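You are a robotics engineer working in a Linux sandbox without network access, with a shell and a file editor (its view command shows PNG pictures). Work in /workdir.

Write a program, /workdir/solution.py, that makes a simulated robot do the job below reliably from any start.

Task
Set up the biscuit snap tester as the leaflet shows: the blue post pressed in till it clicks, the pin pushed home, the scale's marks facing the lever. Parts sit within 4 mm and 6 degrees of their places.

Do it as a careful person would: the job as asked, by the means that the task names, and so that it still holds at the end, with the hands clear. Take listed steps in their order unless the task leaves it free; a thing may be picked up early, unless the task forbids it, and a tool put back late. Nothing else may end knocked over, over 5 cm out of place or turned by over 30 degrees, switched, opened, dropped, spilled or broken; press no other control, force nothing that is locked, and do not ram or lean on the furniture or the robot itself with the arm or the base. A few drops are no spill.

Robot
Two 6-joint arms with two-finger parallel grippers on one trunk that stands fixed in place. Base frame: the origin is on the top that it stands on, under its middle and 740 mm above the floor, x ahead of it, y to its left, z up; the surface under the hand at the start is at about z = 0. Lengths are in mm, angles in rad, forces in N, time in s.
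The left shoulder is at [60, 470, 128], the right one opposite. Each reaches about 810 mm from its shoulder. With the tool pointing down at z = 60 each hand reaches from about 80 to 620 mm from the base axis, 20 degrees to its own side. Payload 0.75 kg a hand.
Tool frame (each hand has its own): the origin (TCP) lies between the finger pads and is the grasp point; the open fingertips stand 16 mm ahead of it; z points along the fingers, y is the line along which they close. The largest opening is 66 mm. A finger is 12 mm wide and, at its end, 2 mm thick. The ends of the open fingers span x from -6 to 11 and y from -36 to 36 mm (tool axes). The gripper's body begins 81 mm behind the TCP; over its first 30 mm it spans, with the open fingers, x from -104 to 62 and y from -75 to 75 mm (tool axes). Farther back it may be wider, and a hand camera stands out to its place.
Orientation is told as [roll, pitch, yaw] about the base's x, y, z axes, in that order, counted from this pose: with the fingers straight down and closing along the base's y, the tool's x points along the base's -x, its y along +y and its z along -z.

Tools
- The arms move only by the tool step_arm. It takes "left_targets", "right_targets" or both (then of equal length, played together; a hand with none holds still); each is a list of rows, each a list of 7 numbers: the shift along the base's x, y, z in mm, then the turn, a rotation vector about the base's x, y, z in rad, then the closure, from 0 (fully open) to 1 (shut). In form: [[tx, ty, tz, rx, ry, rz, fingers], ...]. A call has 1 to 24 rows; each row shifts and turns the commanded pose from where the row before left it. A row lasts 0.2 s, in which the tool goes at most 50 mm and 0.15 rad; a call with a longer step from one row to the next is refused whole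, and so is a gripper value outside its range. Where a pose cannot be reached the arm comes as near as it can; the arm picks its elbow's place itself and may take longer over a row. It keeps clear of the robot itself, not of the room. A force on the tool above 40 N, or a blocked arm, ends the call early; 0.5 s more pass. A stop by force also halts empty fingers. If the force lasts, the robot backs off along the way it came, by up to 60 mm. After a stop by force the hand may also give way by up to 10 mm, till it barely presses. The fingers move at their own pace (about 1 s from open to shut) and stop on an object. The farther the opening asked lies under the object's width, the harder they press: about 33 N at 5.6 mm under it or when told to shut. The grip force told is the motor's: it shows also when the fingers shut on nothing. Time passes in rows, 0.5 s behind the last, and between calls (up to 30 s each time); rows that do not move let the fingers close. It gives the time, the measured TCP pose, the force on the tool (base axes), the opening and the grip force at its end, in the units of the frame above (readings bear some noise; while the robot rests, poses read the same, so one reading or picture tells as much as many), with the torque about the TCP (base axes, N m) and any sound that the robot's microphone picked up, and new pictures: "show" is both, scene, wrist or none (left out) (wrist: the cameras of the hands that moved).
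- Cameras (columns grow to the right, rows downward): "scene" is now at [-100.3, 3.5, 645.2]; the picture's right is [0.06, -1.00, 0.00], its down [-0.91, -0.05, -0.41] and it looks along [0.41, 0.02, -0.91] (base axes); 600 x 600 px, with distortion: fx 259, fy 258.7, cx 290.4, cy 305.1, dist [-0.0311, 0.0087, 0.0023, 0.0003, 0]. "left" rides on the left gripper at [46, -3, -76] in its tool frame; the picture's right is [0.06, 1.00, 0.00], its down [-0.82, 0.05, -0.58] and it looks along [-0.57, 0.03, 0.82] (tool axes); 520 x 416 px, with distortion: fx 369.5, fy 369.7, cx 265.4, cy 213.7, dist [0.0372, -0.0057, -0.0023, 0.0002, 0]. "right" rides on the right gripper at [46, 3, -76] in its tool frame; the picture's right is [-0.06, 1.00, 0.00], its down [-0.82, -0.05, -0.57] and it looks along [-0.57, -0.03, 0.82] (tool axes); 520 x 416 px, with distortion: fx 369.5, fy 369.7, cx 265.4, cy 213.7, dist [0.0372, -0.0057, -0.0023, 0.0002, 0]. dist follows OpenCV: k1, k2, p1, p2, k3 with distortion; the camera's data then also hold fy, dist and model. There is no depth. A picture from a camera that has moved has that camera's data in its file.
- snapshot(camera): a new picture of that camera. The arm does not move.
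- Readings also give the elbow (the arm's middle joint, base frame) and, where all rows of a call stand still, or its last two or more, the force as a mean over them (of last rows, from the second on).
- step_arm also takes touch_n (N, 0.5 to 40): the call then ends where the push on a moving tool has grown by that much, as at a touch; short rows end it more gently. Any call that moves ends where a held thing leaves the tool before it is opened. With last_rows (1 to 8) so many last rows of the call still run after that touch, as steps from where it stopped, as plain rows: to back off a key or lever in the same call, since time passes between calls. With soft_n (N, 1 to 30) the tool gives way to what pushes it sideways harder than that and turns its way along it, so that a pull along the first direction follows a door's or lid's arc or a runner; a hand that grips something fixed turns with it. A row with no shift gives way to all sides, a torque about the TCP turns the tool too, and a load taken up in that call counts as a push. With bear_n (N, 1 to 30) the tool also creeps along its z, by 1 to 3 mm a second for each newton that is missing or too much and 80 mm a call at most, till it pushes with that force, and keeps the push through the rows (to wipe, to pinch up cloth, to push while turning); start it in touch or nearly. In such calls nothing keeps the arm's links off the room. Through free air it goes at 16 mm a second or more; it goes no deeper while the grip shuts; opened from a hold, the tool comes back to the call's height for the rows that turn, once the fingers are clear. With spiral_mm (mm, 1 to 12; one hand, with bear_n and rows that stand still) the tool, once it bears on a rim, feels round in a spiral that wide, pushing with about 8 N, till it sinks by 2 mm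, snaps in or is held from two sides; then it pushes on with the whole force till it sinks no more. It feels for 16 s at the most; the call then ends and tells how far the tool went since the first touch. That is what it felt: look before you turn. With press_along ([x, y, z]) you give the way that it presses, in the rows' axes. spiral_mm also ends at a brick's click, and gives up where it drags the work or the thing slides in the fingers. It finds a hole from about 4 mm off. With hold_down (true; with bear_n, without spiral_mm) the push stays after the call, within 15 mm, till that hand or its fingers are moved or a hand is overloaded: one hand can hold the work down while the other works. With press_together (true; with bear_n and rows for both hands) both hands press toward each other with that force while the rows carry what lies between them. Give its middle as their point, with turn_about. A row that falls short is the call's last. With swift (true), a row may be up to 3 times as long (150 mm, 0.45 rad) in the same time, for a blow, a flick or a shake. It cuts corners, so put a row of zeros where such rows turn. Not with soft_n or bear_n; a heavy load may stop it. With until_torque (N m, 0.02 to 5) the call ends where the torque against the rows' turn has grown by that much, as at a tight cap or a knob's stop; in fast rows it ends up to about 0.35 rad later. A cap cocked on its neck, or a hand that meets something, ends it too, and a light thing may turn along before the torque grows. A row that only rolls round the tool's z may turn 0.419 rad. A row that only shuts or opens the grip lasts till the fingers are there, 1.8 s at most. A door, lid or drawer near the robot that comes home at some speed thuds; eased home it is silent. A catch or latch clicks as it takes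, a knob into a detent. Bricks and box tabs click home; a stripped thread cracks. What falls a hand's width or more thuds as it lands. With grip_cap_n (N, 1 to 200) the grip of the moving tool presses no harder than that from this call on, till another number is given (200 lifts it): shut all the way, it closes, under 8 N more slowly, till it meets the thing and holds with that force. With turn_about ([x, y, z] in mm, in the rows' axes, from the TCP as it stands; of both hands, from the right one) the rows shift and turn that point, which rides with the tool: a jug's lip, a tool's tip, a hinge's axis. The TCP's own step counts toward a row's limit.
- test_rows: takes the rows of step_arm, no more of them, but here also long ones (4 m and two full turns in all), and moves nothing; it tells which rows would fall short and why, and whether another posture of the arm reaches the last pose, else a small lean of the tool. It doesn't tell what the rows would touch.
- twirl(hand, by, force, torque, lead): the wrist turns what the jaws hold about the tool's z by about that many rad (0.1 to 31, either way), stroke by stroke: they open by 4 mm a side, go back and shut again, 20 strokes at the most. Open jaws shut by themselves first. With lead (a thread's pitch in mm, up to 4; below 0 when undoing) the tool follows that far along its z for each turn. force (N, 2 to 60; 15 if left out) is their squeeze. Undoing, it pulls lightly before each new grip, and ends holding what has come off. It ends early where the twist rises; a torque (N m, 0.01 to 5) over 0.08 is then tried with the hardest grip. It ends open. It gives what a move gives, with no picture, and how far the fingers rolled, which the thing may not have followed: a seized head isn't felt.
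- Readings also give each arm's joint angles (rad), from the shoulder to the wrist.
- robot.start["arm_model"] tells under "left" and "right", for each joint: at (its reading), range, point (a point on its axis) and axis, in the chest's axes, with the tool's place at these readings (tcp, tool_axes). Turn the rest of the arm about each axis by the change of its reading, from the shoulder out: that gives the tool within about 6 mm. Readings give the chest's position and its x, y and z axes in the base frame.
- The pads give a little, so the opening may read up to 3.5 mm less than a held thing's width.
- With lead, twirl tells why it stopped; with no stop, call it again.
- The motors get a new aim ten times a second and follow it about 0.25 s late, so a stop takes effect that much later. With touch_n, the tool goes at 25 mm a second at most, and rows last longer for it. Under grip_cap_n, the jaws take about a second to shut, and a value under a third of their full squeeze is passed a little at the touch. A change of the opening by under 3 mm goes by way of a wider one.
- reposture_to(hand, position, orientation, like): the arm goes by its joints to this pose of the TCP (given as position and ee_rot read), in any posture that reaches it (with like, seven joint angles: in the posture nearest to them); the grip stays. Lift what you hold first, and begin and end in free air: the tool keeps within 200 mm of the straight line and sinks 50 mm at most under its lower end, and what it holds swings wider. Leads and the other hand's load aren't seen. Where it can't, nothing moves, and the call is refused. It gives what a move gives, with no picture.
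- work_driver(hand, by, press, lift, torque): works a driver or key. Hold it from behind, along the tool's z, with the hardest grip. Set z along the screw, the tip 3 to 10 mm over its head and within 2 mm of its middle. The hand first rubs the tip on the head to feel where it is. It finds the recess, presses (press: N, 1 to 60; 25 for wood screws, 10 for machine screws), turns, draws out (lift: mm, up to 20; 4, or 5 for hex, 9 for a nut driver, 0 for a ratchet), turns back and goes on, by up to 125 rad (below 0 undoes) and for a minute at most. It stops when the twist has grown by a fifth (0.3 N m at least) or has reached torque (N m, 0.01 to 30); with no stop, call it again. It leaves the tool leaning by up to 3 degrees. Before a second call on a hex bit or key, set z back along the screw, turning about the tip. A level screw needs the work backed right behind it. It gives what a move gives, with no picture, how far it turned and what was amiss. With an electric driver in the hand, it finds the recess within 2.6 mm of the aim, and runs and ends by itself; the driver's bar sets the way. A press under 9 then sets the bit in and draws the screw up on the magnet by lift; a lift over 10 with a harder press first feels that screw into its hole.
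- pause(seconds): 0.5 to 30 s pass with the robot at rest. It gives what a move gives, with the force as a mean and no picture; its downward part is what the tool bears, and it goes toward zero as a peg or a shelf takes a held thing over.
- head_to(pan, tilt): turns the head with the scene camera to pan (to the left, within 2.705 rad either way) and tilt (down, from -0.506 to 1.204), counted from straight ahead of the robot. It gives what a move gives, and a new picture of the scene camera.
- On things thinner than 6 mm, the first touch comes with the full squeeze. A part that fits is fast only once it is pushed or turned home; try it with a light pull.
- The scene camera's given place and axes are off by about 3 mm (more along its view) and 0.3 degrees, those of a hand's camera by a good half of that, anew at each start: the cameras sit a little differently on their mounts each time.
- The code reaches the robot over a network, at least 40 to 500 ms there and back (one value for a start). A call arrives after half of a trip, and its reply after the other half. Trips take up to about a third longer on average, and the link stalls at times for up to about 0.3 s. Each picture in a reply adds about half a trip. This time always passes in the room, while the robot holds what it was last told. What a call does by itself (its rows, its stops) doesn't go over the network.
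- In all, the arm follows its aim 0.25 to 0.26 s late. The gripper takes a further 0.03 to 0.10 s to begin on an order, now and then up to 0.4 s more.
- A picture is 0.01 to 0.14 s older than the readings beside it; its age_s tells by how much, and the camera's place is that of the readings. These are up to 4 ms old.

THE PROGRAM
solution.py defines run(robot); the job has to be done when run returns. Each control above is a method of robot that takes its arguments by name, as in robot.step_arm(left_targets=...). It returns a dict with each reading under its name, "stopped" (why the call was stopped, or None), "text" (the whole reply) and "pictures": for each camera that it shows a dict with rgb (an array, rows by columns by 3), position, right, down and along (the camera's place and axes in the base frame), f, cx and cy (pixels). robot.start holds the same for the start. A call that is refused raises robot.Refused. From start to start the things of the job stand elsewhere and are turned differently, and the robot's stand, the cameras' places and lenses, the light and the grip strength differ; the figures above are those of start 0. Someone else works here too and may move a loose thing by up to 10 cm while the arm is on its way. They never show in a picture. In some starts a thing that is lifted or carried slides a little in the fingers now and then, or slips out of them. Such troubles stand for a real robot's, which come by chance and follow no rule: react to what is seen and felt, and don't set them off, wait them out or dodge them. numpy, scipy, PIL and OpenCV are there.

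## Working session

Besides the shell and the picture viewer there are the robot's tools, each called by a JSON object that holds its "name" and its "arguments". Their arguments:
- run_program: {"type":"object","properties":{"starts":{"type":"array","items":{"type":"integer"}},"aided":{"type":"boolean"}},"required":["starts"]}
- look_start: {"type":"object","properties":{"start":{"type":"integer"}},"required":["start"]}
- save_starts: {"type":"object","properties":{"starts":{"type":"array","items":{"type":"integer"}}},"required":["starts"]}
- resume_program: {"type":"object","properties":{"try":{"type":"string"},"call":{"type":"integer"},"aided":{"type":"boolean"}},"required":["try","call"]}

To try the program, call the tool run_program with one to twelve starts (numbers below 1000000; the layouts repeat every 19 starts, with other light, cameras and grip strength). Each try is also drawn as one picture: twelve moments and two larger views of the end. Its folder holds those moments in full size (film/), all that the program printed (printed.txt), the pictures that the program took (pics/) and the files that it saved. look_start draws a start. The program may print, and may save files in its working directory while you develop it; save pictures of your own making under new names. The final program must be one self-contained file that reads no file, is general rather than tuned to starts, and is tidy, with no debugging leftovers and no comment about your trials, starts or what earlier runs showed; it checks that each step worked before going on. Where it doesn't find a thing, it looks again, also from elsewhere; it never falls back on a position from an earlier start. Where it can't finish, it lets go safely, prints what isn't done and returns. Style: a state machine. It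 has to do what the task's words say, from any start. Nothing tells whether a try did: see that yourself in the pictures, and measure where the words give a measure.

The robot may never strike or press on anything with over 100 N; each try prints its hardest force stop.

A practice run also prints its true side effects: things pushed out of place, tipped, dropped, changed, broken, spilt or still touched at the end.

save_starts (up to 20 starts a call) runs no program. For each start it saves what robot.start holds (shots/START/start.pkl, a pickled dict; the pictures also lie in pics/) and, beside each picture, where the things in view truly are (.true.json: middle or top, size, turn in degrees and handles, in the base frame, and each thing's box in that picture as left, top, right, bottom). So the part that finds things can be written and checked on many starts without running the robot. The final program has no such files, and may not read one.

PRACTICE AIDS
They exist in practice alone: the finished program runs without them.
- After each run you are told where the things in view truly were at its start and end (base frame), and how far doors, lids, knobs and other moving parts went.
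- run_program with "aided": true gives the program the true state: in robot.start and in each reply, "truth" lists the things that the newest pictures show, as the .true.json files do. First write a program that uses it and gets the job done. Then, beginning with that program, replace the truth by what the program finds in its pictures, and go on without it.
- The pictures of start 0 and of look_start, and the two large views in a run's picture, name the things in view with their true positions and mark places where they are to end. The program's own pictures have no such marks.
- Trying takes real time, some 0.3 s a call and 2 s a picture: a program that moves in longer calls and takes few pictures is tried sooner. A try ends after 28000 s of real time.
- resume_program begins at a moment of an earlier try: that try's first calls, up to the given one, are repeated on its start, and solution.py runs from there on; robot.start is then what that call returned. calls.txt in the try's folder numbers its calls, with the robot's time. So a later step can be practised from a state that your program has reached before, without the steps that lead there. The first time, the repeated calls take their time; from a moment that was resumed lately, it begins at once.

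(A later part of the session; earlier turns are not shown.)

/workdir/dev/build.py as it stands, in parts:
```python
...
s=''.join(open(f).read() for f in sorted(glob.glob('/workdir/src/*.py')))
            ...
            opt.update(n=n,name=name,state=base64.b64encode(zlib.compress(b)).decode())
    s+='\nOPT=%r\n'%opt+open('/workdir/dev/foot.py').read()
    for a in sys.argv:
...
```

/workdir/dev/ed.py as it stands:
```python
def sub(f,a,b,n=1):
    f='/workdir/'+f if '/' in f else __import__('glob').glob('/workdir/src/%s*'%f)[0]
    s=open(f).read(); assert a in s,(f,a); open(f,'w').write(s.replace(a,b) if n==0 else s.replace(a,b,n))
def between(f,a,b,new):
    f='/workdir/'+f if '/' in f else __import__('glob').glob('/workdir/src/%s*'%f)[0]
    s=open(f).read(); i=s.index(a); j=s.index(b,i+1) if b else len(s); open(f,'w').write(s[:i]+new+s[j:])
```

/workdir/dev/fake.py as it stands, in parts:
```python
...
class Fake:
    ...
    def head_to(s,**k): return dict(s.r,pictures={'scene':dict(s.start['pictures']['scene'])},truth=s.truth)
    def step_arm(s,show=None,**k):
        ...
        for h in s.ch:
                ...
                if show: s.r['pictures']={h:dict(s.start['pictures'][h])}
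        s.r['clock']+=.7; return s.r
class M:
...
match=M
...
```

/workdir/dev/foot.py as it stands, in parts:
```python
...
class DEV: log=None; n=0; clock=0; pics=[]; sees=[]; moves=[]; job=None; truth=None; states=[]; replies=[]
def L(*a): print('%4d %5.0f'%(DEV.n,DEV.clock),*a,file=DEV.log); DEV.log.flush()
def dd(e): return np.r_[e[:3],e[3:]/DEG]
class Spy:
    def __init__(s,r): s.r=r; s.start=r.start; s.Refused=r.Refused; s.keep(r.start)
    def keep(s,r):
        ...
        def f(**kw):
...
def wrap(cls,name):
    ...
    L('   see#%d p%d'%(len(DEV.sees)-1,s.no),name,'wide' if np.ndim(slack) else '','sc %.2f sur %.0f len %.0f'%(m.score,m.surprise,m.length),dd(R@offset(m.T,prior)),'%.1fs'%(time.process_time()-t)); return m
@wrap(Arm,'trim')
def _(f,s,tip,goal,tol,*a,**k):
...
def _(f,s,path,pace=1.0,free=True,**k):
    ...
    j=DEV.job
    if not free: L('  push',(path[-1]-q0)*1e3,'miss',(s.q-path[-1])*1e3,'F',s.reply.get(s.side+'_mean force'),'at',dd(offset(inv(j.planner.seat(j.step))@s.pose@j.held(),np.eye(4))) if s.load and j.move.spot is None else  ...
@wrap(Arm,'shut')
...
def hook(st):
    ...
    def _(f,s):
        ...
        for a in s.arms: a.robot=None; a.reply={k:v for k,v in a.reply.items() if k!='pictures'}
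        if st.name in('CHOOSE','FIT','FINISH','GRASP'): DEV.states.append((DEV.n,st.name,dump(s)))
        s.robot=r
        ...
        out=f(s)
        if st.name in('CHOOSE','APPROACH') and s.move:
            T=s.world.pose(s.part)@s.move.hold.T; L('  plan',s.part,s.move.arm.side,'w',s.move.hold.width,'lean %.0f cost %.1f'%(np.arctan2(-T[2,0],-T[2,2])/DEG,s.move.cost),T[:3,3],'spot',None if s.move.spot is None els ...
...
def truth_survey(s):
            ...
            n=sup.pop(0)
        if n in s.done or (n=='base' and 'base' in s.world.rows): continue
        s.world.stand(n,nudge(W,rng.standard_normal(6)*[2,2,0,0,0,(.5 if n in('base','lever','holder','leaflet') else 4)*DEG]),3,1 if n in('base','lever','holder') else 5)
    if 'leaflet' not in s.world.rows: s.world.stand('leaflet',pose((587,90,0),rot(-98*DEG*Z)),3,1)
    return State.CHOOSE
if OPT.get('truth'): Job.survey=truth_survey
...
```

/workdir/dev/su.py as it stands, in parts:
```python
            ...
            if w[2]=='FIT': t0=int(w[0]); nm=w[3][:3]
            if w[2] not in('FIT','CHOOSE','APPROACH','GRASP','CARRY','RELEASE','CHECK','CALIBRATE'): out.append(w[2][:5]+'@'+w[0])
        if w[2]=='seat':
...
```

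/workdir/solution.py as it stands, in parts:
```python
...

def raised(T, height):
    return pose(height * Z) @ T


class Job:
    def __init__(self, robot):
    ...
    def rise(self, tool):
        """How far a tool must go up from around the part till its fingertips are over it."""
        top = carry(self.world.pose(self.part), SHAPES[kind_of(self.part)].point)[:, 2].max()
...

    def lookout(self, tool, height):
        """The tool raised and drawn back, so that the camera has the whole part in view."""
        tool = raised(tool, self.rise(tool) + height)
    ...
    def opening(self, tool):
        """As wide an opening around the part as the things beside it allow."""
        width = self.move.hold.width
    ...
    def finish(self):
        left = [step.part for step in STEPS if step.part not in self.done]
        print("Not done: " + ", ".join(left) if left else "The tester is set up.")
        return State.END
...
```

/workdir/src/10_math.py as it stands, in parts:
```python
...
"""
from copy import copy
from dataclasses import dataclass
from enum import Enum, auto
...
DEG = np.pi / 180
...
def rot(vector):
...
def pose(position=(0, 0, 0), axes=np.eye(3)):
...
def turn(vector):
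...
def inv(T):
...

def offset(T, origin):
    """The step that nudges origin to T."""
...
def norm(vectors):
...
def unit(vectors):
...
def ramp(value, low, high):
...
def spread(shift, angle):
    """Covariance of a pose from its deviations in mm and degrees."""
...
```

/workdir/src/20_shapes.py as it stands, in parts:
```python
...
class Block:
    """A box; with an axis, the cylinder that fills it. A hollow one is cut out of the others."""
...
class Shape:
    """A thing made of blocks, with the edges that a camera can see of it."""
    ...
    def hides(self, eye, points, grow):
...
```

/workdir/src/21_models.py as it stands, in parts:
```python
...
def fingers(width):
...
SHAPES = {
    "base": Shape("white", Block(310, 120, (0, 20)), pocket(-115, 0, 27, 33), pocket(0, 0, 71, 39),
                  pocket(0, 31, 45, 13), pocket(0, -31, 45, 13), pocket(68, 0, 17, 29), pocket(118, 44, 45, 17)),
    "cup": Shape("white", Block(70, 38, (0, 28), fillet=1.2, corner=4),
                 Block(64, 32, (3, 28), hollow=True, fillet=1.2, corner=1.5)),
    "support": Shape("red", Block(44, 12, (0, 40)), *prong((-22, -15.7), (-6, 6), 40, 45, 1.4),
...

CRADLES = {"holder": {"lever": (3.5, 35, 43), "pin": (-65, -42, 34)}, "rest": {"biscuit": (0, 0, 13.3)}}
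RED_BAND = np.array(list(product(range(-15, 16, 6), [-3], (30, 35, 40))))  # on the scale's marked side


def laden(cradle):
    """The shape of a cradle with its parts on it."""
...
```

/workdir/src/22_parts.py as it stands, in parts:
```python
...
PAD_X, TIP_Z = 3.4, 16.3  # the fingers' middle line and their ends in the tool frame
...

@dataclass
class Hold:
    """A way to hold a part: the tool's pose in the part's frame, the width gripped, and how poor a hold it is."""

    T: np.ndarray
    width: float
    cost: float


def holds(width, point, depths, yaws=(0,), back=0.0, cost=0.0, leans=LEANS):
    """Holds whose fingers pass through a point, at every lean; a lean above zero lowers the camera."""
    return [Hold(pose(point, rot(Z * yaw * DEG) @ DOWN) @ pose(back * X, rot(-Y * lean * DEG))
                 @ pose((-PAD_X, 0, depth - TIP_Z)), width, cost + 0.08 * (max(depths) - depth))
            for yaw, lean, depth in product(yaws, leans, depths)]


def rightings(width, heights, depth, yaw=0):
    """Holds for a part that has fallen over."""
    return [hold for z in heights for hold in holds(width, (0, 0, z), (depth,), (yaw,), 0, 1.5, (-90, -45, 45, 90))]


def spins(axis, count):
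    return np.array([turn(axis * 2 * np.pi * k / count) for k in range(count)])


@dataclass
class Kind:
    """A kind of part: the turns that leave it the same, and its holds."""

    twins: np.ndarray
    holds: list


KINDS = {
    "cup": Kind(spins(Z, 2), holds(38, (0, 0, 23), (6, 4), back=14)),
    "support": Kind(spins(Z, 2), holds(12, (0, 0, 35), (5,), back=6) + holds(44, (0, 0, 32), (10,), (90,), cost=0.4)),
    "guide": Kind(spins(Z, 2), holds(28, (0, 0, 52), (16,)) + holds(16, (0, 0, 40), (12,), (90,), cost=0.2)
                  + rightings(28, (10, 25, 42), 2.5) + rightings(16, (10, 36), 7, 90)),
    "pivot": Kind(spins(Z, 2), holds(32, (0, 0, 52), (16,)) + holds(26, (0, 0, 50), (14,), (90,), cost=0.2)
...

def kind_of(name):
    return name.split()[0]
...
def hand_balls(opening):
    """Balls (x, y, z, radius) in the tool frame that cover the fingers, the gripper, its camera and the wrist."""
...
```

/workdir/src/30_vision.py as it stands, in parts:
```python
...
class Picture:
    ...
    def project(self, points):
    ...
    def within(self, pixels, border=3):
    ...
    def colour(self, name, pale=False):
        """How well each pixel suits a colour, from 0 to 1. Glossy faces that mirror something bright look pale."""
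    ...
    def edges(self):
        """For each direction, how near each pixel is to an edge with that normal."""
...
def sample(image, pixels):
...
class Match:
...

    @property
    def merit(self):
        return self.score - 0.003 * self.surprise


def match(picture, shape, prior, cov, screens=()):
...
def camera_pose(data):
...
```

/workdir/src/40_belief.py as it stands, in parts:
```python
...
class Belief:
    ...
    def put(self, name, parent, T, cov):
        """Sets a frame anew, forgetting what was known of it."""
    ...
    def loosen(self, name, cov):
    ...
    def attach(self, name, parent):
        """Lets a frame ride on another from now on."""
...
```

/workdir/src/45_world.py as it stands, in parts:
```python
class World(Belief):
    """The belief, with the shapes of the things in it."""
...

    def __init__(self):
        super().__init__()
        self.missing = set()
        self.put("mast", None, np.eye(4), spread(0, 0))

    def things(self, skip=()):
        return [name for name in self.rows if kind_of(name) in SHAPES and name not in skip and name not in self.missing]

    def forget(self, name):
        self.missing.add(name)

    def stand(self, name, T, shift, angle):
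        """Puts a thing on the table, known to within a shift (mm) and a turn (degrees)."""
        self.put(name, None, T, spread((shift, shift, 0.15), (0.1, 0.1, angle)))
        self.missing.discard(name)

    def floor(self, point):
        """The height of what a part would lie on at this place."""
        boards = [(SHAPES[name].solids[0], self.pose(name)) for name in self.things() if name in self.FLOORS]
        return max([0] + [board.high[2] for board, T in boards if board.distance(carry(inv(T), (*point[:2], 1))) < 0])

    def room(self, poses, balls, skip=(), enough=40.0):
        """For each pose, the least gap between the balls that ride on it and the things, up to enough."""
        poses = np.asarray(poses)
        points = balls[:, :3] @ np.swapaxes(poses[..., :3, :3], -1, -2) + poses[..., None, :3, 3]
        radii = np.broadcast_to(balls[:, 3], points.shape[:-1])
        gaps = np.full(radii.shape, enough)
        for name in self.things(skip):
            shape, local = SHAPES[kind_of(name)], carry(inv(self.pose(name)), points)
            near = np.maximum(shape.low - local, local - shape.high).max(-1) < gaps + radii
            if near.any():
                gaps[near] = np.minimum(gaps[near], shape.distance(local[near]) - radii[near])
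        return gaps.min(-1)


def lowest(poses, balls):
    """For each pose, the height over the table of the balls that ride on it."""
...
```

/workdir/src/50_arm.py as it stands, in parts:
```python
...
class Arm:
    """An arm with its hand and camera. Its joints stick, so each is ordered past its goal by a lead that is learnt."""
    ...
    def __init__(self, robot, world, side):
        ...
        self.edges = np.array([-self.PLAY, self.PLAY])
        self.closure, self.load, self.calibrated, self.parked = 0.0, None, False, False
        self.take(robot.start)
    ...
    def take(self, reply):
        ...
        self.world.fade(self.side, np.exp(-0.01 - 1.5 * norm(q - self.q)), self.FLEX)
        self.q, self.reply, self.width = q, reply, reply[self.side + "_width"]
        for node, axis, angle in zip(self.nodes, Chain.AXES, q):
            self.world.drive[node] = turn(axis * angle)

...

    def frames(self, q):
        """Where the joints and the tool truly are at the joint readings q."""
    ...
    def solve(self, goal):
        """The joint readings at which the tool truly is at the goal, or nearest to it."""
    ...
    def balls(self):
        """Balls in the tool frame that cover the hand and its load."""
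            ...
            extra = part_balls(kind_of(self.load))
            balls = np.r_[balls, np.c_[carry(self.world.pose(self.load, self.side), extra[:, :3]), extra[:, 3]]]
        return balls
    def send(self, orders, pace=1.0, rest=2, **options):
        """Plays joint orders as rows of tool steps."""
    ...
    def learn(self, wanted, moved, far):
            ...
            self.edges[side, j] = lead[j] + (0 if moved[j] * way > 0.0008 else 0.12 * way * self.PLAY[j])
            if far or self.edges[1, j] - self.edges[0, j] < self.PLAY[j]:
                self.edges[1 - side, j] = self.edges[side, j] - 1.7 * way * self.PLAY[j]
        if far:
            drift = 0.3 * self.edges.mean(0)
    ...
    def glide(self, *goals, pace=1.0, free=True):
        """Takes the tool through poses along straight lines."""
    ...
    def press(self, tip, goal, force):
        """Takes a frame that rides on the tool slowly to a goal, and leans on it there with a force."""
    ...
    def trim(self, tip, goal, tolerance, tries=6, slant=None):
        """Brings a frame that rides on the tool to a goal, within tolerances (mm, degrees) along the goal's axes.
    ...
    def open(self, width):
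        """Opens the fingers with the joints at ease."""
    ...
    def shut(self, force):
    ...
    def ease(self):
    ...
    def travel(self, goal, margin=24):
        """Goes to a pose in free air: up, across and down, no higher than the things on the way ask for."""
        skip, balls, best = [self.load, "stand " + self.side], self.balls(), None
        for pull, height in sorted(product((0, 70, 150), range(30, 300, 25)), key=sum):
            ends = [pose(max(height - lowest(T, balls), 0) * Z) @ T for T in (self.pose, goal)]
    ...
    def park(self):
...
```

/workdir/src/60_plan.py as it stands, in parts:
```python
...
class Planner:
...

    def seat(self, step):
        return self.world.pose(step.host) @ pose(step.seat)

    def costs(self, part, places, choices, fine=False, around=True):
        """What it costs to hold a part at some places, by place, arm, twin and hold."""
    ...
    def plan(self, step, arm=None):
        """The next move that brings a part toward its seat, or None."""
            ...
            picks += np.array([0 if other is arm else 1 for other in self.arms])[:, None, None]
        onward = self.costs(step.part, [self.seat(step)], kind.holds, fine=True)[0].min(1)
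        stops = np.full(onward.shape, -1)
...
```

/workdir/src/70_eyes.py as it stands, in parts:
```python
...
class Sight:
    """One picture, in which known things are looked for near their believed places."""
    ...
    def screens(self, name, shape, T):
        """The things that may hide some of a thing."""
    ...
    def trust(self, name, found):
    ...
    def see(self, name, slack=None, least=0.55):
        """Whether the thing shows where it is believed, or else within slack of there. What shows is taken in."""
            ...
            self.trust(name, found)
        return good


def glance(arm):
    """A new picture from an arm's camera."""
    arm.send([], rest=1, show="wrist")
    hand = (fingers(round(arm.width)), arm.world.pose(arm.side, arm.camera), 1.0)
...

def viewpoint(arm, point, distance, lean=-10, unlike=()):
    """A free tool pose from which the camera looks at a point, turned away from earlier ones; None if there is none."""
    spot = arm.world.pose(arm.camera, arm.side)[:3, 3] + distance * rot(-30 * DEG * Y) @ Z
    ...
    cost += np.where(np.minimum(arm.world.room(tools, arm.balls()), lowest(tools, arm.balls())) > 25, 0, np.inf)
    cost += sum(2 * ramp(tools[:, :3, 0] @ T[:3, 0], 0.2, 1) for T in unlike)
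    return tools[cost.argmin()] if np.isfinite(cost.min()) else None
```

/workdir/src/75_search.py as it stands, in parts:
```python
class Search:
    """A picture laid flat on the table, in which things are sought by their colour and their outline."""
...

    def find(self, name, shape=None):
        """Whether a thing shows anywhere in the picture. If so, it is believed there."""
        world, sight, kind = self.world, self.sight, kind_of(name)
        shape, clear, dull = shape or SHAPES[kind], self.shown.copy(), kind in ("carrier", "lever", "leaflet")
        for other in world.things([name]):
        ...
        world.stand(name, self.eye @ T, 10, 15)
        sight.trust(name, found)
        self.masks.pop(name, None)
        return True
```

```bash
cd /workdir && cp -r src /tmp/src_old && python3 - <<'E'
import sys; sys.path.insert(0,'/workdir/dev')
from ed import *
sub('10','from copy import copy\n','from contextlib import suppress\nfrom copy import copy\n')
sub('10','def offset(T, origin):','''def raised(T, height):
    return pose(height * Z) @ T


def offset(T, origin):''')
between('21','\n\nCRADLES =',None,'''CRADLES = {"holder": {"lever": (3.5, 35, 43), "pin": (-65, -42, 34)}, "rest": {"biscuit": (0, 0, 13.3)}}
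RED_BAND = np.array(list(product(range(-15, 16, 6), [-3], (30, 35, 40))))  # on the scale's marked side


''')
between('22','@dataclass\nclass Step:','def kind_of','''@dataclass
class Step:
    """A step of the leaflet: a part, the thing that takes it, its seat there, and its way in from the first touch."""

    part: str
    host: str
    seat: tuple
    depth: float
    marks: tuple = ()  # seated parts to steer by, besides the base
    way: tuple = (0, 0, -1)


STEPS = (
    Step("cup", "base", (0, 0, 8), 12),
    Step("support 1", "base", (0, 31, 8), 12, ("cup",)),
    Step("support 2", "base", (0, -31, 8), 12, ("cup", "support 1")),
    Step("guide", "base", (68, 0, 8), 12, ("support 1", "support 2")),
    Step("pivot", "base", (-115, 0, 8), 12),
    Step("biscuit", "base", (0, 0, 48), 5, ("support 1", "support 2", "guide")),
    Step("lever", "base", (-11.5, 0, 80), 24, ("pivot", "guide", "support 1", "support 2")),
    Step("pin", "pivot", (0, -16, 72), 38, ("pivot", "lever"), (0, 1, 0)),
    Step("scale", "base", (118, 44, 8), 12, ("guide",)),
    Step("carrier", "lever", (129.5, 0, -3), 12, ("guide", "scale", "lever")),
    Step("large", "carrier", (0, 0, 16), 44, ("guide", "scale", "carrier")),
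    Step("medium", "carrier", (0, 0, 28), 32, ("guide", "scale", "large")),
    Step("small", "carrier", (0, 0, 39.8), 20.2, ("guide", "scale", "large", "medium")),
)
THINGS = ("base", "leaflet", "holder", "rest", "cup", "scale", "pivot", "guide", "support 1", "support 2",
          "large", "medium", "small", "carrier", "lever", "pin", "biscuit")  # the easiest to find come first


''')
between('45','    def __init__','    def stand(','''    def __init__(self):
        super().__init__()
        self.missing = set(THINGS)
        for name in ("mast", "head") + THINGS:
            self.put(name, None, pose(300 * X * (name in THINGS)), spread(0, 0))
        self.put("scene", "head", np.eye(4), spread((3, 3, 5), 0.35))
        for cradle, riders in CRADLES.items():
            for name, place in riders.items():
                self.put(name, cradle, pose(place), spread((2, 2, 0.5), (0.7, 0.7, 1.5 if name == "lever" else 6)))
                self.missing.discard(name)

    def known(self, name, skip=()):
        return name is None or (name not in self.missing and name not in skip and self.known(self.parent[name], skip))

    def things(self, skip=()):
        """The things whose places are known, without some and what rides on those."""
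        return [name for name in self.rows if kind_of(name) in SHAPES and self.known(name, skip)]

    def laden(self, name):
        """The shape of a thing together with the parts that lie on it."""
        shape = SHAPES[kind_of(name)]
        riders = [(SHAPES[kind_of(other)], self.local[other][:3, 3]) for other in THINGS
                  if self.parent[other] == name and other not in self.missing]
        blocks = [Block(*zip(b.low + place, b.high + place), b.axis, colour=b.colour or rider.colour)
                  for rider, place in riders for b in rider.solids]
        return Shape(shape.colour, *shape.solids, *shape.hollows, *blocks) if blocks else shape

    def seat(self, step):
        return self.pose(step.host) @ pose(step.seat)

    def middle(self, name):
        return carry(self.pose(name), SHAPES[kind_of(name)].middle)

''')
sub('60','''    def seat(self, step):
        return self.world.pose(step.host) @ pose(step.seat)

''','')
sub('60','[self.seat(step)]','[self.world.seat(step)]')
# arm
sub('50','self.closure, self.load, self.calibrated, self.parked = 0.0, None, False, False','self.closure, self.load, self.calibrated, self.parked, self.heard = 0.0, None, False, False, ""')
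sub('50','''reply[self.side + "_width"]
''','''reply[self.side + "_width"]
        self.heard += str(reply.get("heard") or "")
''')
sub('50','''    def frames(self, q):''','''    @property
    def held(self):
        return self.world.pose(self.load, self.side)

    def frames(self, q):''')
sub('50','carry(self.world.pose(self.load, self.side), extra[:, :3])','carry(self.held, extra[:, :3])')
sub('50','''            if far or self.edges[1, j] - self.edges[0, j] < self.PLAY[j]:
                self.edges[1 - side, j] = self.edges[side, j] - 1.7 * way * self.PLAY[j]
''','''            band = 1.8 if far else np.clip((self.edges[1, j] - self.edges[0, j]) / self.PLAY[j], 1.3, 2.6)
            self.edges[1 - side, j] = self.edges[side, j] - band * way * self.PLAY[j]
''')
sub('50','''        """Goes to a pose in free air: up, across and down, no higher than the things on the way ask for."""
''','''        """Goes to a pose in free air: up, across and down. A load goes no higher than the things on the way ask for."""
        least = 30 if self.load or norm(offset(goal, self.pose)[:2]) < 120 else 130
''')
sub('50','range(30, 300, 25)','range(least, 300, 25)')
# eyes
sub('70','''def glance(arm):''','''    def sees_band(self):
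        """Whether the scale's side that is turned to the camera bears the red band; None if it shows too little."""
        T = self.world.pose("scale", self.camera)
        eye = inv(T)[:3, 3]
        points = carry(T, RED_BAND * (1, -np.sign(eye[1]), 1))
        for screen, place, grow in self.screens("scale", SHAPES["scale"], T):
            points = points[~screen.hides(inv(place)[:3, 3], carry(inv(place), points), grow)]
        pixels = self.picture.project(points)
        pixels = pixels[self.picture.within(pixels)]
        if len(pixels) < 9 or abs(unit(eye - RED_BAND.mean(0))[1]) < 0.25:
            return None
        return sample(self.picture.colour("red", True), pixels[None]).mean() > 0.3


def overview(robot, world, pan, tilt):
    """A new picture from the head's camera."""
    data = robot.head_to(pan=pan, tilt=tilt)["pictures"]["scene"]
    world.drive["head"] = camera_pose(data)
    return Sight(world, "scene", data)


def glance(arm):''')
sub('70','''        return good


    def sees''','''        return good

    def sees''')
sub('70','''def viewpoint(arm, point, distance, lean=-10, unlike=()):
    """A free tool pose from which the camera looks at a point, turned away from earlier ones; None if there is none."""''','''def viewpoint(arm, point, distance, lean=-10, unlike=()):
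    """A free tool pose from which the camera looks at a point, not from certain directions; None if there is none."""''')
sub('70','sum(2 * ramp(tools[:, :3, 0] @ T[:3, 0], 0.2, 1) for T in unlike)','sum(3 * ramp(tools[:, :3, 0] @ way, 0.2, 1) for way in unlike)')
sub('70','''        arm.send([], rest=1''','''        arm.send([], rest=1''') if False else None
# search
sub('75','def find(self, name, shape=None):','def find(self, name):')
sub('75','shape or SHAPES[kind], self.shown','world.laden(name), self.shown')
sub('75','''        sight.trust(name, found)
''','''        sight.trust(name, found)
        world.loosen(name, spread((2, 2, 0), (0, 0, 80 / shape.radius)))
''')
E
cat > src/78_fit.py <<'E'

# ---------------------------------------------------------------- seating a part

SLIP = spread((3, 0.5, 4), (1.5, 6, 1.5))  # how a part may slide in the fingers
SHOVE = spread((4, 4, 0.1), (0.1, 0.1, 2))  # how a thing on the table may have been pushed
RATTLE = spread((0.1, 0.1, 0.02), 0.05)  # how a seated part may shift between two looks


def see_tester(sight, step):
    """Whether the tester shows where it is believed."""
    seen = sight.see("base", SHOVE, least=0.65)
    for name in step.marks:
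        sight.world.loosen(name, RATTLE)
        seen |= sight.see(name, least=0.6)
    return seen


class Fitting:
    """The last millimetres of a step: the held part is lined up by sight and eased into its seat."""

    def __init__(self, arm, step):
        self.arm, self.world, self.step, self.kind = arm, arm.world, step, kind_of(step.part)

    @property
    def seat(self):
        return self.world.seat(self.step)

    def error(self, tip=np.eye(4)):
        """Where a frame on the part lies, and how it is turned, in the frame of the seat."""
        return offset(inv(self.seat) @ self.world.pose(self.step.part) @ tip, np.eye(4))

    def short(self):
        """How far the part still is from its seat, along its way in."""
        return -self.error()[:3] @ self.step.way

    def before(self, short, aside=(0, 0, 0)):
        return self.seat @ pose(aside - short * np.array(self.step.way))

    def look(self):
        sight = glance(self.arm)
        seen = see_tester(sight, self.step)
        if not sight.see(self.step.part, SLIP, least=0.45):
            sight.see(self.step.part, 6 * SLIP)
        return seen

    def line_up(self, short, tolerance, tries=6, aside=(0, 0, 0), tip=np.eye(4)):
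        return self.arm.trim(self.arm.held @ tip, self.before(short, aside) @ tip, tolerance, tries)

    def back_out(self):
        self.arm.ease()
        way = self.seat[:3, :3] @ self.step.way
        self.arm.glide(pose(-way * max(self.step.depth + 7 - self.short(), 4)) @ self.arm.pose, pace=0.2)

    def run(self):
        """Whether the part went in far enough to let go of it."""
        self.arm.heard = ""
        return {"pivot": self.click, "biscuit": self.lay_biscuit, "lever": self.lay_lever, "pin": self.push_pin,
                "large": self.thread, "medium": self.thread, "small": self.thread}.get(self.kind, self.plug)()

    def plug(self):
        ahead = -np.sign(carry(inv(self.seat), self.world.pose(self.arm.camera)[:3, 3])) * (1, 1, 0)
        for way in ahead * [(1, 1, 0), (1, 1, 0), (1, -1, 0), (-1, 1, 0), (-1, -1, 0)]:
            if self.corner_in(way):
                return True
            self.back_out()
        return False

    def corner_in(self, way):
        """Tilted and set off, the part dips one corner into its pocket, slides to the pocket's corner and rights itself."""
        arm, depth = self.arm, self.step.depth
        foot, swing = (np.array([2.8, 2.8, 0]), 20) if self.kind == "carrier" else (SHAPES[self.kind].high * (1, 1, 0), 0.5)
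        tip, inset = pose(way * foot), min(2.2, 0.4 * foot[:2].min())
        tilt = np.cross(Z, way * np.clip(1.25 / (foot + 0.01), 2.5 * DEG, 8 * DEG))

        def aim(inset, sunk, share=1.0):
            return self.seat @ tip @ pose((depth - sunk) * Z - inset * way, rot(share * tilt))

        def lean(goal, sideways, down):
            arm.press(arm.held @ tip, goal, self.seat[:3, :3] @ (sideways * way - down * Z))

        def sunk():
            return depth - self.error(tip)[2]

        def gaps():
            return (foot - self.error(tip)[:3] * way)[:2]

        arm.trim(arm.held @ tip, aim(inset, -7), (1.5, 1.5, 2, 1.2, 1.2, 2 * swing), 3)
        self.look()
        arm.trim(arm.held @ tip, aim(inset, -3), (0.9, 0.9, 1.5, 1.2, 1.2, swing), 5)
        for down in (0, 0.5, 1):
            if sunk() < min(1.3, 0.2 * foot[:2].min()):
                lean(aim(inset, 2.2), 0, down)
        if gaps().min() < -1.2:
            return False
        for sideways in (0.8, 1.2):
            if gaps().max() > 0.2:
                lean(aim(-0.5, 2.2), sideways, 0.5)
        for k in range(6):
            deeper = min(sunk() + 3, depth)
            lean(aim(-0.5, deeper, min(ramp(deeper, 9, 2), ramp(k, 3, 0))), 1, 0.5 + 0.7 * k)
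            if self.short() < 0.8 or (k >= 2 and sunk() < 2.5):
                break
        for down in (2, 3, 0):
            self.look()
            if sunk() < 3 or not down or (self.short() < 1.2 and norm(self.error()[3:5]) < 2.5 * DEG):
                break
            lean(aim(0, depth, 0), 0, down)
        return self.short() < depth - 5 and norm(self.error()[3:5]) < 4 * DEG

    def click(self):
        if not self.plug():
            return False
        for force in (6, 10, 14, 18, 22, 26):
            if self.arm.heard:
                break
            self.arm.press(self.arm.held, self.seat, -force * Z)
        return bool(self.arm.heard)

    def lay_biscuit(self):
        self.line_up(self.step.depth + 5, (1, 1.5, 2, 1.5, 2, 1.5), 3)
        self.look()
        self.line_up(self.step.depth + 2, (0.6, 1, 1.2, 1, 2, 0.8))
        self.line_up(1, (0.9, 1.5, 1, 1.2, 3, 1.2), 3)
        return self.short() < 4

    def lay_lever(self):
        aside = (-2.5, 0, 0)
        self.line_up(self.step.depth + 7, (1.5, 1, 2, 1.5, 1, 0.6), 3, aside)
        self.look()
        self.line_up(self.step.depth + 3, (1, 0.6, 1.5, 1.2, 0.7, 0.3), 6, aside)
        self.line_up(10, (1, 0.8, 2, 2, 0.7, 0.6), 3, aside)
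        self.look()
        self.line_up(1.5, (0.6, 0.9, 1, 2, 0.5, 0.6), 5)
        return self.short() < 4

    def push_pin(self):
        tip = pose(38 * Y)
        if self.short() > self.step.depth:
            self.line_up(self.step.depth + 8, (1, 2, 1, 1, 10, 1), 4, tip=tip)
            self.look()
            self.line_up(self.step.depth + 2.5, (0.5, 1.5, 0.5, 0.8, 10, 0.8), 8, tip=tip)
        for _ in range(10):
            self.arm.press(self.arm.held, self.before(max(self.short() - 7, 0)), 1.5 * self.seat[:3, 1])
            if self.short() < 0.5:
                break
        self.look()
        return self.short() < 3

    def thread(self):
        self.line_up(self.step.depth + 6, (1.2, 1.2, 2, 1.5, 1.5, 15), 3)
        self.look()
        self.line_up(self.step.depth + 2, (0.6, 0.6, 1.5, 1.5, 1.5, 15))
        for _ in range(10):
            self.arm.press(self.arm.held, self.before(max(self.short() - 7, 1.5)), 0 * Z)
            if self.short() < 3:
                break
        return self.short() < self.step.depth - 10

E
cat > src/80_job.py <<'E'

# ---------------------------------------------------------------- the state machine

class State(Enum):
    SURVEY = auto()
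    CHOOSE = auto()
    CALIBRATE = auto()
    SEEK = auto()
    READ_SCALE = auto()
    APPROACH = auto()
    GRASP = auto()
    CARRY = auto()
    SET_DOWN = auto()
    FIT = auto()
    RELEASE = auto()
    CHECK = auto()
    RECOVER = auto()
    FINISH = auto()
    END = auto()


class Job:
    """Each state is a method that returns the next state."""

    PADS = pose((PAD_X, 0, 8))
    PLACES = np.array(list(product((110, 300, 490), range(-480, 481, 240), [0])))  # where the hands look for lost things
    MOST_TRIES, MOST_UPSETS = 9, 20

    def __init__(self, robot):
        self.robot, self.world = robot, World()
        self.arms = [Arm(robot, self.world, side) for side in ("left", "right")]
        self.planner = Planner(self.world, self.arms)
        self.done, self.step, self.arm, self.move, self.origin = [], STEPS[0], self.arms[0], None, None
        self.places = sorted(self.PLACES, key=lambda place: norm(place - self.PLACES.mean(0)))
        self.surveyed = self.scale_read = False
        self.tries = self.upsets = 0

    def run(self, state=State.SURVEY):
        while state is not State.END:
            try:
                state = getattr(self, state.name.lower())()
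            except (Stopped, self.robot.Refused):
                self.upsets += 1
                state = State.RECOVER if self.upsets <= self.MOST_UPSETS else State.FINISH

    @property
    def part(self):
        return self.step.part

    def use(self, arm):
        """Gives one arm the table, and parks the other."""
        self.arm = self.arms[arm is self.arms[0]]
        self.arm.park()
        self.arm = arm

    def view(self, point, distance, lean=-10, unlike=()):
        """Picks the nearer arm that can look at a point, and returns its pose for that; None if neither can."""
        for arm in sorted(self.arms, key=lambda arm: norm(arm.chain.shoulder - point) - 150 * (arm is self.arm)):
            tool = viewpoint(arm, point, distance, lean, unlike)
            if tool is not None:
                self.use(arm)
                return tool
        return None

    def lose(self, name):
        """Starts a search for a thing, outward from where it was last."""
        last = self.world.middle(name) * (1, 1, 0)
        self.places = [last] + sorted(self.PLACES, key=lambda place: norm(place - last))
        self.world.missing.add(name)
        self.surveyed, self.scale_read = False, self.scale_read and name != "scale"
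        return State.SEEK

    def search(self, sight):
        search = Search(sight)
        for name in THINGS:
            if name in self.world.missing:
                search.find(name)

    def rise(self, tool):
        """How far a tool must go up from around the part till its fingertips are over it."""
        top = carry(self.world.pose(self.part), SHAPES[kind_of(self.part)].point)[:, 2].max()
        return max(top - lowest(tool, hand_balls(66)), 0)

    def lookout(self, tool):
        """The tool raised and drawn back, so that the camera has the whole part in view."""
        tool = raised(tool, self.rise(tool) + 28)
        camera = carry(tool, self.world.pose(self.arm.camera, self.arm.side)[:3, 3])
        middle = self.world.middle(self.part)
        if self.part == "lever":
            middle = np.r_[tool[:2, 3], middle[2]]
        ray, back = tool[:3, :3] @ rot(-22 * DEG * Y) @ Z, unit(np.cross(Z, tool[:3, 1]))
        aimed = camera + ray * (middle[2] - camera[2]) / ray[2]
        return pose(back * np.clip((middle - aimed) @ back, 0, 110)) @ tool

    def opening(self, tool):
        """As wide an opening around the part as the things beside it allow."""
        width = self.move.hold.width
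        room = self.world.room(tool, hand_balls(width + 4), [self.part], 12.0)
        return min(width + 2 * np.clip(room + 1, 3.5, 10), 66)

    def holding(self):
        return max(self.move.hold.width - 5, 1.5) < self.arm.width < self.move.hold.width + 2.5

    def put_back(self):
        self.move.spot = self.origin
        return State.CARRY

    def survey(self):
        """Looks over the table with the head, the arms out of the way."""
        for self.arm in self.arms:
            self.arm.park()
        for pan in (0, 0.5, -0.5):
            if self.world.missing:
                self.search(overview(self.robot, self.world, pan, 1.0))
        self.surveyed = True
        return State.CHOOSE

    def choose(self):
        """Plans the next move of the first part that is not yet in its place."""
        step = next((step for step in STEPS if step.part not in self.done), None)
        if step is None:
            return State.FINISH
        if step is not self.step:
            self.step, self.tries = step, 0
        if self.world.missing - {"leaflet"} and self.places:
            return State.SEEK
        if not (self.world.known(self.part) and self.world.known(step.host)) or self.tries >= self.MOST_TRIES:
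            return State.FINISH
        if self.part == "scale" and not self.scale_read:
            return State.READ_SCALE
        self.move = self.planner.plan(step)
        if self.move is None:
            self.tries += 4
            return self.lose(self.part)
        self.use(self.move.arm)
        return State.APPROACH if self.arm.calibrated else State.CALIBRATE

    def calibrate(self):
        """Learns the camera's mount from the fingers, and the errors of the joints from a large thing."""
        arm, world, ways, good = self.arm, self.world, [], 0
        for name, lean in product(("base", "holder"), (-15, 10, 0)):
            tool = viewpoint(arm, world.pose(name)[:3, 3], 290, lean, ways) if world.known(name) and good < 2 else None
            if tool is None:
                continue
            ways.append(tool[:3, 0])
            arm.travel(tool, margin=35)
            sight = glance(arm)
            found = match(sight.picture, fingers(66), world.pose(arm.side, arm.camera), spread(2, 0.2))
            if found.score > 0.6:
                sight.trust(arm.side, found)
            good += sight.see(name, least=0.75)
        arm.calibrated = good > 0
        if arm.calibrated:
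            return State.CHOOSE
        self.tries += 3
        world.missing.add("base")
        return State.SURVEY if self.tries < self.MOST_TRIES else State.FINISH

    def seek(self):
        """Looks for what is missing with a hand's camera, at one more place."""
        tool = self.view(self.places[0], 280, -15)
        if tool is not None:
            if not self.arm.calibrated:
                return State.CALIBRATE
            self.arm.travel(tool)
            self.search(glance(self.arm))
        self.places.pop(0)
        return State.SURVEY if self.world.missing - {"leaflet"} and not self.surveyed else State.CHOOSE

    def read_scale(self):
        """Finds out which side of the scale bears the marks."""
        world, T = self.world, self.world.pose("scale")
        tool = self.view(world.middle("scale"), 220, 5, [T[:3, 0], -T[:3, 0]] + [self.arm.pose[:3, 0]] * self.tries)
        if tool is None:
            return State.FINISH
        if not self.arm.calibrated:
            return State.CALIBRATE
        self.arm.travel(tool)
        self.tries += 1
        sight = glance(self.arm)
        if not sight.see("scale", 4 * SHOVE):
            return self.lose("scale")
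        band = sight.sees_band()
        self.scale_read = band is not None
        if self.scale_read and band != (world.pose(self.arm.camera, "scale")[1, 3] < 0):
            world.local["scale"] = world.local["scale"] @ turn(np.pi * Z)
        return State.CHOOSE

    def approach(self):
        """Looks at the part and its neighbours from close by, and plans again with what shows."""
        arm, world, cradle = self.arm, self.world, self.world.parent[self.part]
        self.tries += 1
        for _ in range(2):
            arm.travel(self.lookout(world.pose(self.part) @ self.move.hold.T))
            sight = glance(arm)
            in_place = cradle not in CRADLES or sight.see(cradle, SHOVE, least=0.6)
            if not sight.see(self.part, spread((8, 8, 0.3), (0.3, 0.3, 12)), least=0.6):
                return self.lose(self.part if in_place or self.tries > 2 else cradle)
            for name in set(world.things([self.part, cradle])) & set(THINGS) - set(self.done):
                if norm(world.middle(name) - world.middle(self.part)) < 90 + SHAPES[kind_of(name)].radius:
                    sight.see(name, least=0.75)
            before, self.move = self.move.hold.T, self.planner.plan(self.step, arm)
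            if self.move is None or self.move.arm is not arm:
                return State.CHOOSE
            if norm(offset(self.move.hold.T, before)[3:]) < 25 * DEG:
                break
        return State.GRASP

    def grasp(self):
        """Lowers the fingers around the part, centres them by sight, shuts them and lifts."""
        arm, world, hold = self.arm, self.world, self.move.hold
        tool = world.pose(self.part) @ hold.T
        above, opening = raised(tool, self.rise(tool) + 10), self.opening(tool)
        arm.closure = 1 - opening / 66
        arm.glide(raised(above, 6))
        arm.trim(self.PADS, above @ self.PADS, (3, 1.5, 5, 2, 3, 2), tries=3)
        arm.glide(raised(tool, 5), pace=0.5)
        if glance(arm).see(self.part, SHOVE, least=0.45):
            arm.trim(self.PADS, world.pose(self.part) @ hold.T @ self.PADS, (0.9, 0.6, 0.8, 1.0, 2.0, 1.2))
            arm.shut(12 if self.part == "biscuit" else 200)
            if self.holding():
                engaged = self.part == "pin" and world.parent["pin"] == "pivot"
                arm.load, self.origin = self.part, world.pose(self.part)
                world.attach(self.part, arm.side)
                world.loosen(self.part, spread((0.5, 0.7, 0.4), (1.2, 1.0, 1.5)))
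                if engaged:
                    return State.FIT
                arm.glide(raised(arm.pose, 22), pace=0.4)
                return State.CARRY
            arm.open(opening)
        arm.glide(above)
        arm.closure = 0.0
        return State.CHOOSE

    def carry(self):
        """Takes the part to just before its seat or spot, and looks how it lies in the fingers."""
        arm, world, fitting, final = self.arm, self.world, Fitting(self.arm, self.step), self.move.spot is None
        place, hold = fitting.seat if final else self.move.spot, self.move.hold
        costs = self.planner.costs(self.part, [place], [hold], fine=final)[0, self.arms.index(arm), :, 0]
        twin = KINDS[kind_of(self.part)].twins[costs.argmin()]
        world.local[self.part], self.origin, hold.T = world.local[self.part] @ twin.T, self.origin @ twin.T, twin @ hold.T
        arm.travel((fitting.before(self.step.depth + 22) if final else raised(place, 22)) @ inv(arm.held))
        if not self.holding():
            return State.RECOVER
        if not final:
            glance(arm).see(self.part, SLIP, least=0.45)
            return State.SET_DOWN
        if fitting.look():
            return State.FIT
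        self.lose("base")
        return self.put_back()

    def set_down(self):
        """Lowers the part onto its spot till it sinks no more."""
        arm, spot = self.arm, self.move.spot
        arm.trim(arm.held, raised(spot, 5), (2, 2, 2, 1.2, 1.2, 3), 4)
        for _ in range(5):
            height = self.world.pose(self.part)[2, 3] - spot[2, 3]
            arm.press(arm.held, raised(spot, min(height - 2, 1)), -0.3 * Z)
            if height < 2.5 and self.world.pose(self.part)[2, 3] - spot[2, 3] > height - 1:
                break
        return State.RELEASE

    def fit(self):
        fitting = Fitting(self.arm, self.step)
        if fitting.run():
            return State.RELEASE
        fitting.back_out()
        return self.put_back()

    def release(self):
        """Lets go and draws the hand back to where it sees the part."""
        arm = self.arm
        arm.ease()
        self.world.attach(self.part, None)
        arm.load = None
        arm.open(min(self.opening(arm.pose), self.move.hold.width + 14))
        tool = arm.pose
        arm.glide(raised(tool, self.rise(tool) + 12), pace=0.5)
        arm.closure = 0.0
        arm.travel(self.lookout(tool))
        return State.CHECK

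    def check(self):
        """Looks whether the part stayed where it was put."""
        world, step, spot, sight = self.world, self.step, self.move.spot, glance(self.arm)
        if spot is not None:
            world.stand(self.part, pose(offset(world.pose(self.part), spot)[:3] * (1, 1, 0)) @ spot, 2, 4)
            return State.CHOOSE if sight.see(self.part, SHOVE, least=0.6) else self.lose(self.part)
        world.put(self.part, step.host, pose(step.seat), spread(0.5, 0.7))
        see_tester(sight, step)
        if not sight.see(self.part, spread(3, 3), least=0.5):
            return self.lose(self.part)
        error = Fitting(self.arm, step).error()
        if norm(error[:3]) < 2.8 and norm(error[3:]) < 4.5 * DEG:
            self.done.append(self.part)
        return State.CHOOSE

    def recover(self):
        """After a stop or a lost grip: gets the hand free, then goes on from what it still holds."""
        arm, part = self.arm, self.arm.load
        arm.send([], rest=3)
        if part and self.holding():
            fitting = Fitting(arm, self.step)
            if norm(fitting.error()[:3]) < self.step.depth + 7:
                fitting.back_out()
            arm.glide(raised(arm.pose, 20), pace=0.4)
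            self.tries += 1
            return State.CARRY if self.tries % 3 else self.put_back()
        if part:
            self.world.attach(part, None)
            arm.load = None
        arm.open(arm.width + 10)
        arm.glide(raised(arm.pose, max(120 - lowest(arm.pose, arm.balls()), 20)), pace=0.5)
        arm.closure = 0.0
        return self.lose(self.part)

    def finish(self):
        """Lets go of any load on what lies under it, parks the arms and tells what is left."""
        for arm in self.arms:
            with suppress(Stopped, self.robot.Refused):
                if arm.load:
                    arm.send([arm.solve(raised(arm.pose, -lowest(arm.pose, arm.balls())))], pace=0.2, touch_n=12)
            with suppress(Stopped, self.robot.Refused):
                arm.load = None
                arm.open(arm.width + 10)
                arm.park()
        left = [step.part for step in STEPS if step.part not in self.done]
        print("Not done: " + ", ".join(left) if left else "The tester is set up.")
        return State.END


def run(robot):
    Job(robot).run()
E
python3 - <<'E'
import sys; sys.path.insert(0,'/workdir/dev')
from ed import *
sub('dev/foot.py',"dd(offset(inv(j.planner.seat(j.step))@s.pose@j.held(),np.eye(4)))","dd(Fitting(s,j.step).error())")
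sub('dev/foot.py',"    if 'leaflet' not in s.world.rows: s.world.stand('leaflet',pose((587,90,0),rot(-98*DEG*Z)),3,1)\n","    s.surveyed=s.scale_read=True; s.places=[]\n")
sub('dev/foot.py',"(n=='base' and 'base' in s.world.rows)","(n=='base' and s.world.known('base'))")
sub('dev/foot.py',"@wrap(Arm,'trim')","""@wrap(Search,'find')
def _(f,s,name):
    t=time.process_time(); r=f(s,name); T=s.world.pose(name)
    L('   search p%d'%s.sight.no,name,r,'%.2f'%s.merit,T[:3,3] if r else '','up %.2f'%T[2,2],'%.1fs'%(time.process_time()-t)); return r
@wrap(Sight,'sees_band')
def _(f,s): r=f(s); L('   band',r); return r
@wrap(Arm,'trim')""")
sub('dev/foot.py',"if st.name in('CHOOSE','APPROACH') and s.move:","if st.name in('CHOOSE','APPROACH') and s.move and out.name in('APPROACH','GRASP'):")
sub('dev/foot.py',"if st.name in('CHOOSE','FIT','FINISH','GRASP')","if st.name in('CHOOSE','FIT','FINISH','GRASP','RECOVER','CHECK')")
sub('dev/su.py',"'CALIBRATE'","'CALIBRATE','READ_SCALE'")
E
python3 dev/build.py truth && export OMP_NUM_THREADS=1 OPENBLAS_NUM_THREADS=1 && (time python3 dev/fake.py 11) 2>&1 | tail -12; grep -c . /tmp/fk/log.txt; grep -E '^ *[0-9]+ +[0-9]+ [A-Z]' /tmp/fk/log.txt | awk '{printf "%s ", $3}' | cut -c1-1500
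```

```text
1974 lines
Not done: pivot, biscuit, lever, pin, scale, carrier, large, medium, small
calls 481 pics 93 sim 820.0000000000348 cpu 12 real 11

real	0m12.523s
user	0m11.910s
sys	0m0.455s
561
SURVEY CHOOSE CALIBRATE CHOOSE APPROACH GRASP CARRY FIT RELEASE CHECK CHOOSE APPROACH GRASP CARRY FIT RELEASE CHECK CHOOSE APPROACH GRASP CARRY FIT RELEASE CHECK CHOOSE APPROACH GRASP CARRY FIT RELEASE CHECK CHOOSE APPROACH GRASP CARRY FIT CARRY SET_DOWN RELEASE CHECK CHOOSE APPROACH GRASP CARRY FIT CARRY SET_DOWN RELEASE CHECK CHOOSE APPROACH GRASP CARRY FIT CARRY SET_DOWN RELEASE CHECK CHOOSE APPROACH GRASP CARRY FIT CARRY SET_DOWN RELEASE CHECK CHOOSE APPROACH GRASP CARRY FIT CARRY SET_DOWN RELEASE CHECK CHOOSE APPROACH GRASP CARRY FIT CARRY SET_DOWN RELEASE CHECK CHOOSE APPROACH GRASP CARRY FIT CARRY SET_DOWN RELEASE CHECK CHOOSE APPROACH GRASP CARRY FIT CARRY SET_DOWN RELEASE CHECK CHOOSE APPROACH GRASP CARRY FIT CARRY SET_DOWN RELEASE CHECK CHOOSE FINISH 
```

```bash
cd /workdir && python3 - <<'E'
import sys; sys.path.insert(0,'/workdir/dev')
from ed import *
between('45','    def known','    def laden','''    def known(self, name):
        return name is None or (name not in self.missing and self.known(self.parent[name]))

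    def things(self, skip=()):
        return [name for name in self.rows if kind_of(name) in SHAPES and name not in skip and self.known(name)]

''')
sub('dev/fake.py',"s.r['clock']+=.7; return s.r","s.r['clock']+=.7; return dict(s.r,heard='snap') if DEV.job.arm.load=='pivot' else s.r")
E
python3 dev/build.py truth && export OMP_NUM_THREADS=1 OPENBLAS_NUM_THREADS=1 && (time python3 dev/fake.py 11) 2>&1 | tail -12;  grep -E '^ *[0-9]+ +[0-9]+ [A-Z]' /tmp/fk/log.txt | awk '{printf "%s ", substr($3,1,3)}' | cut -c1-1500; python3 dev/build.py
```

```text
1973 lines
The tester is set up.
calls 339 pics 82 sim 610.6000000000012 cpu 20 real 20

real	0m20.547s
user	0m20.052s
sys	0m0.408s
SUR CHO CAL CHO APP GRA CAR FIT REL CHE CHO APP GRA CAR FIT REL CHE CHO APP GRA CAR FIT REL CHE CHO APP GRA CAR FIT REL CHE CHO APP GRA CAR FIT REL CHE CHO APP GRA CAR FIT REL CHE CHO CAL CHO APP GRA CAR FIT REL CHE CHO APP GRA CAR FIT REL CHE CHO APP GRA CAR FIT REL CHE CHO APP GRA CAR FIT REL CHE CHO APP GRA CAR FIT REL CHE CHO APP GRA CAR FIT REL CHE CHO APP GRA CAR FIT REL CHE CHO FIN 
1973 lines
```

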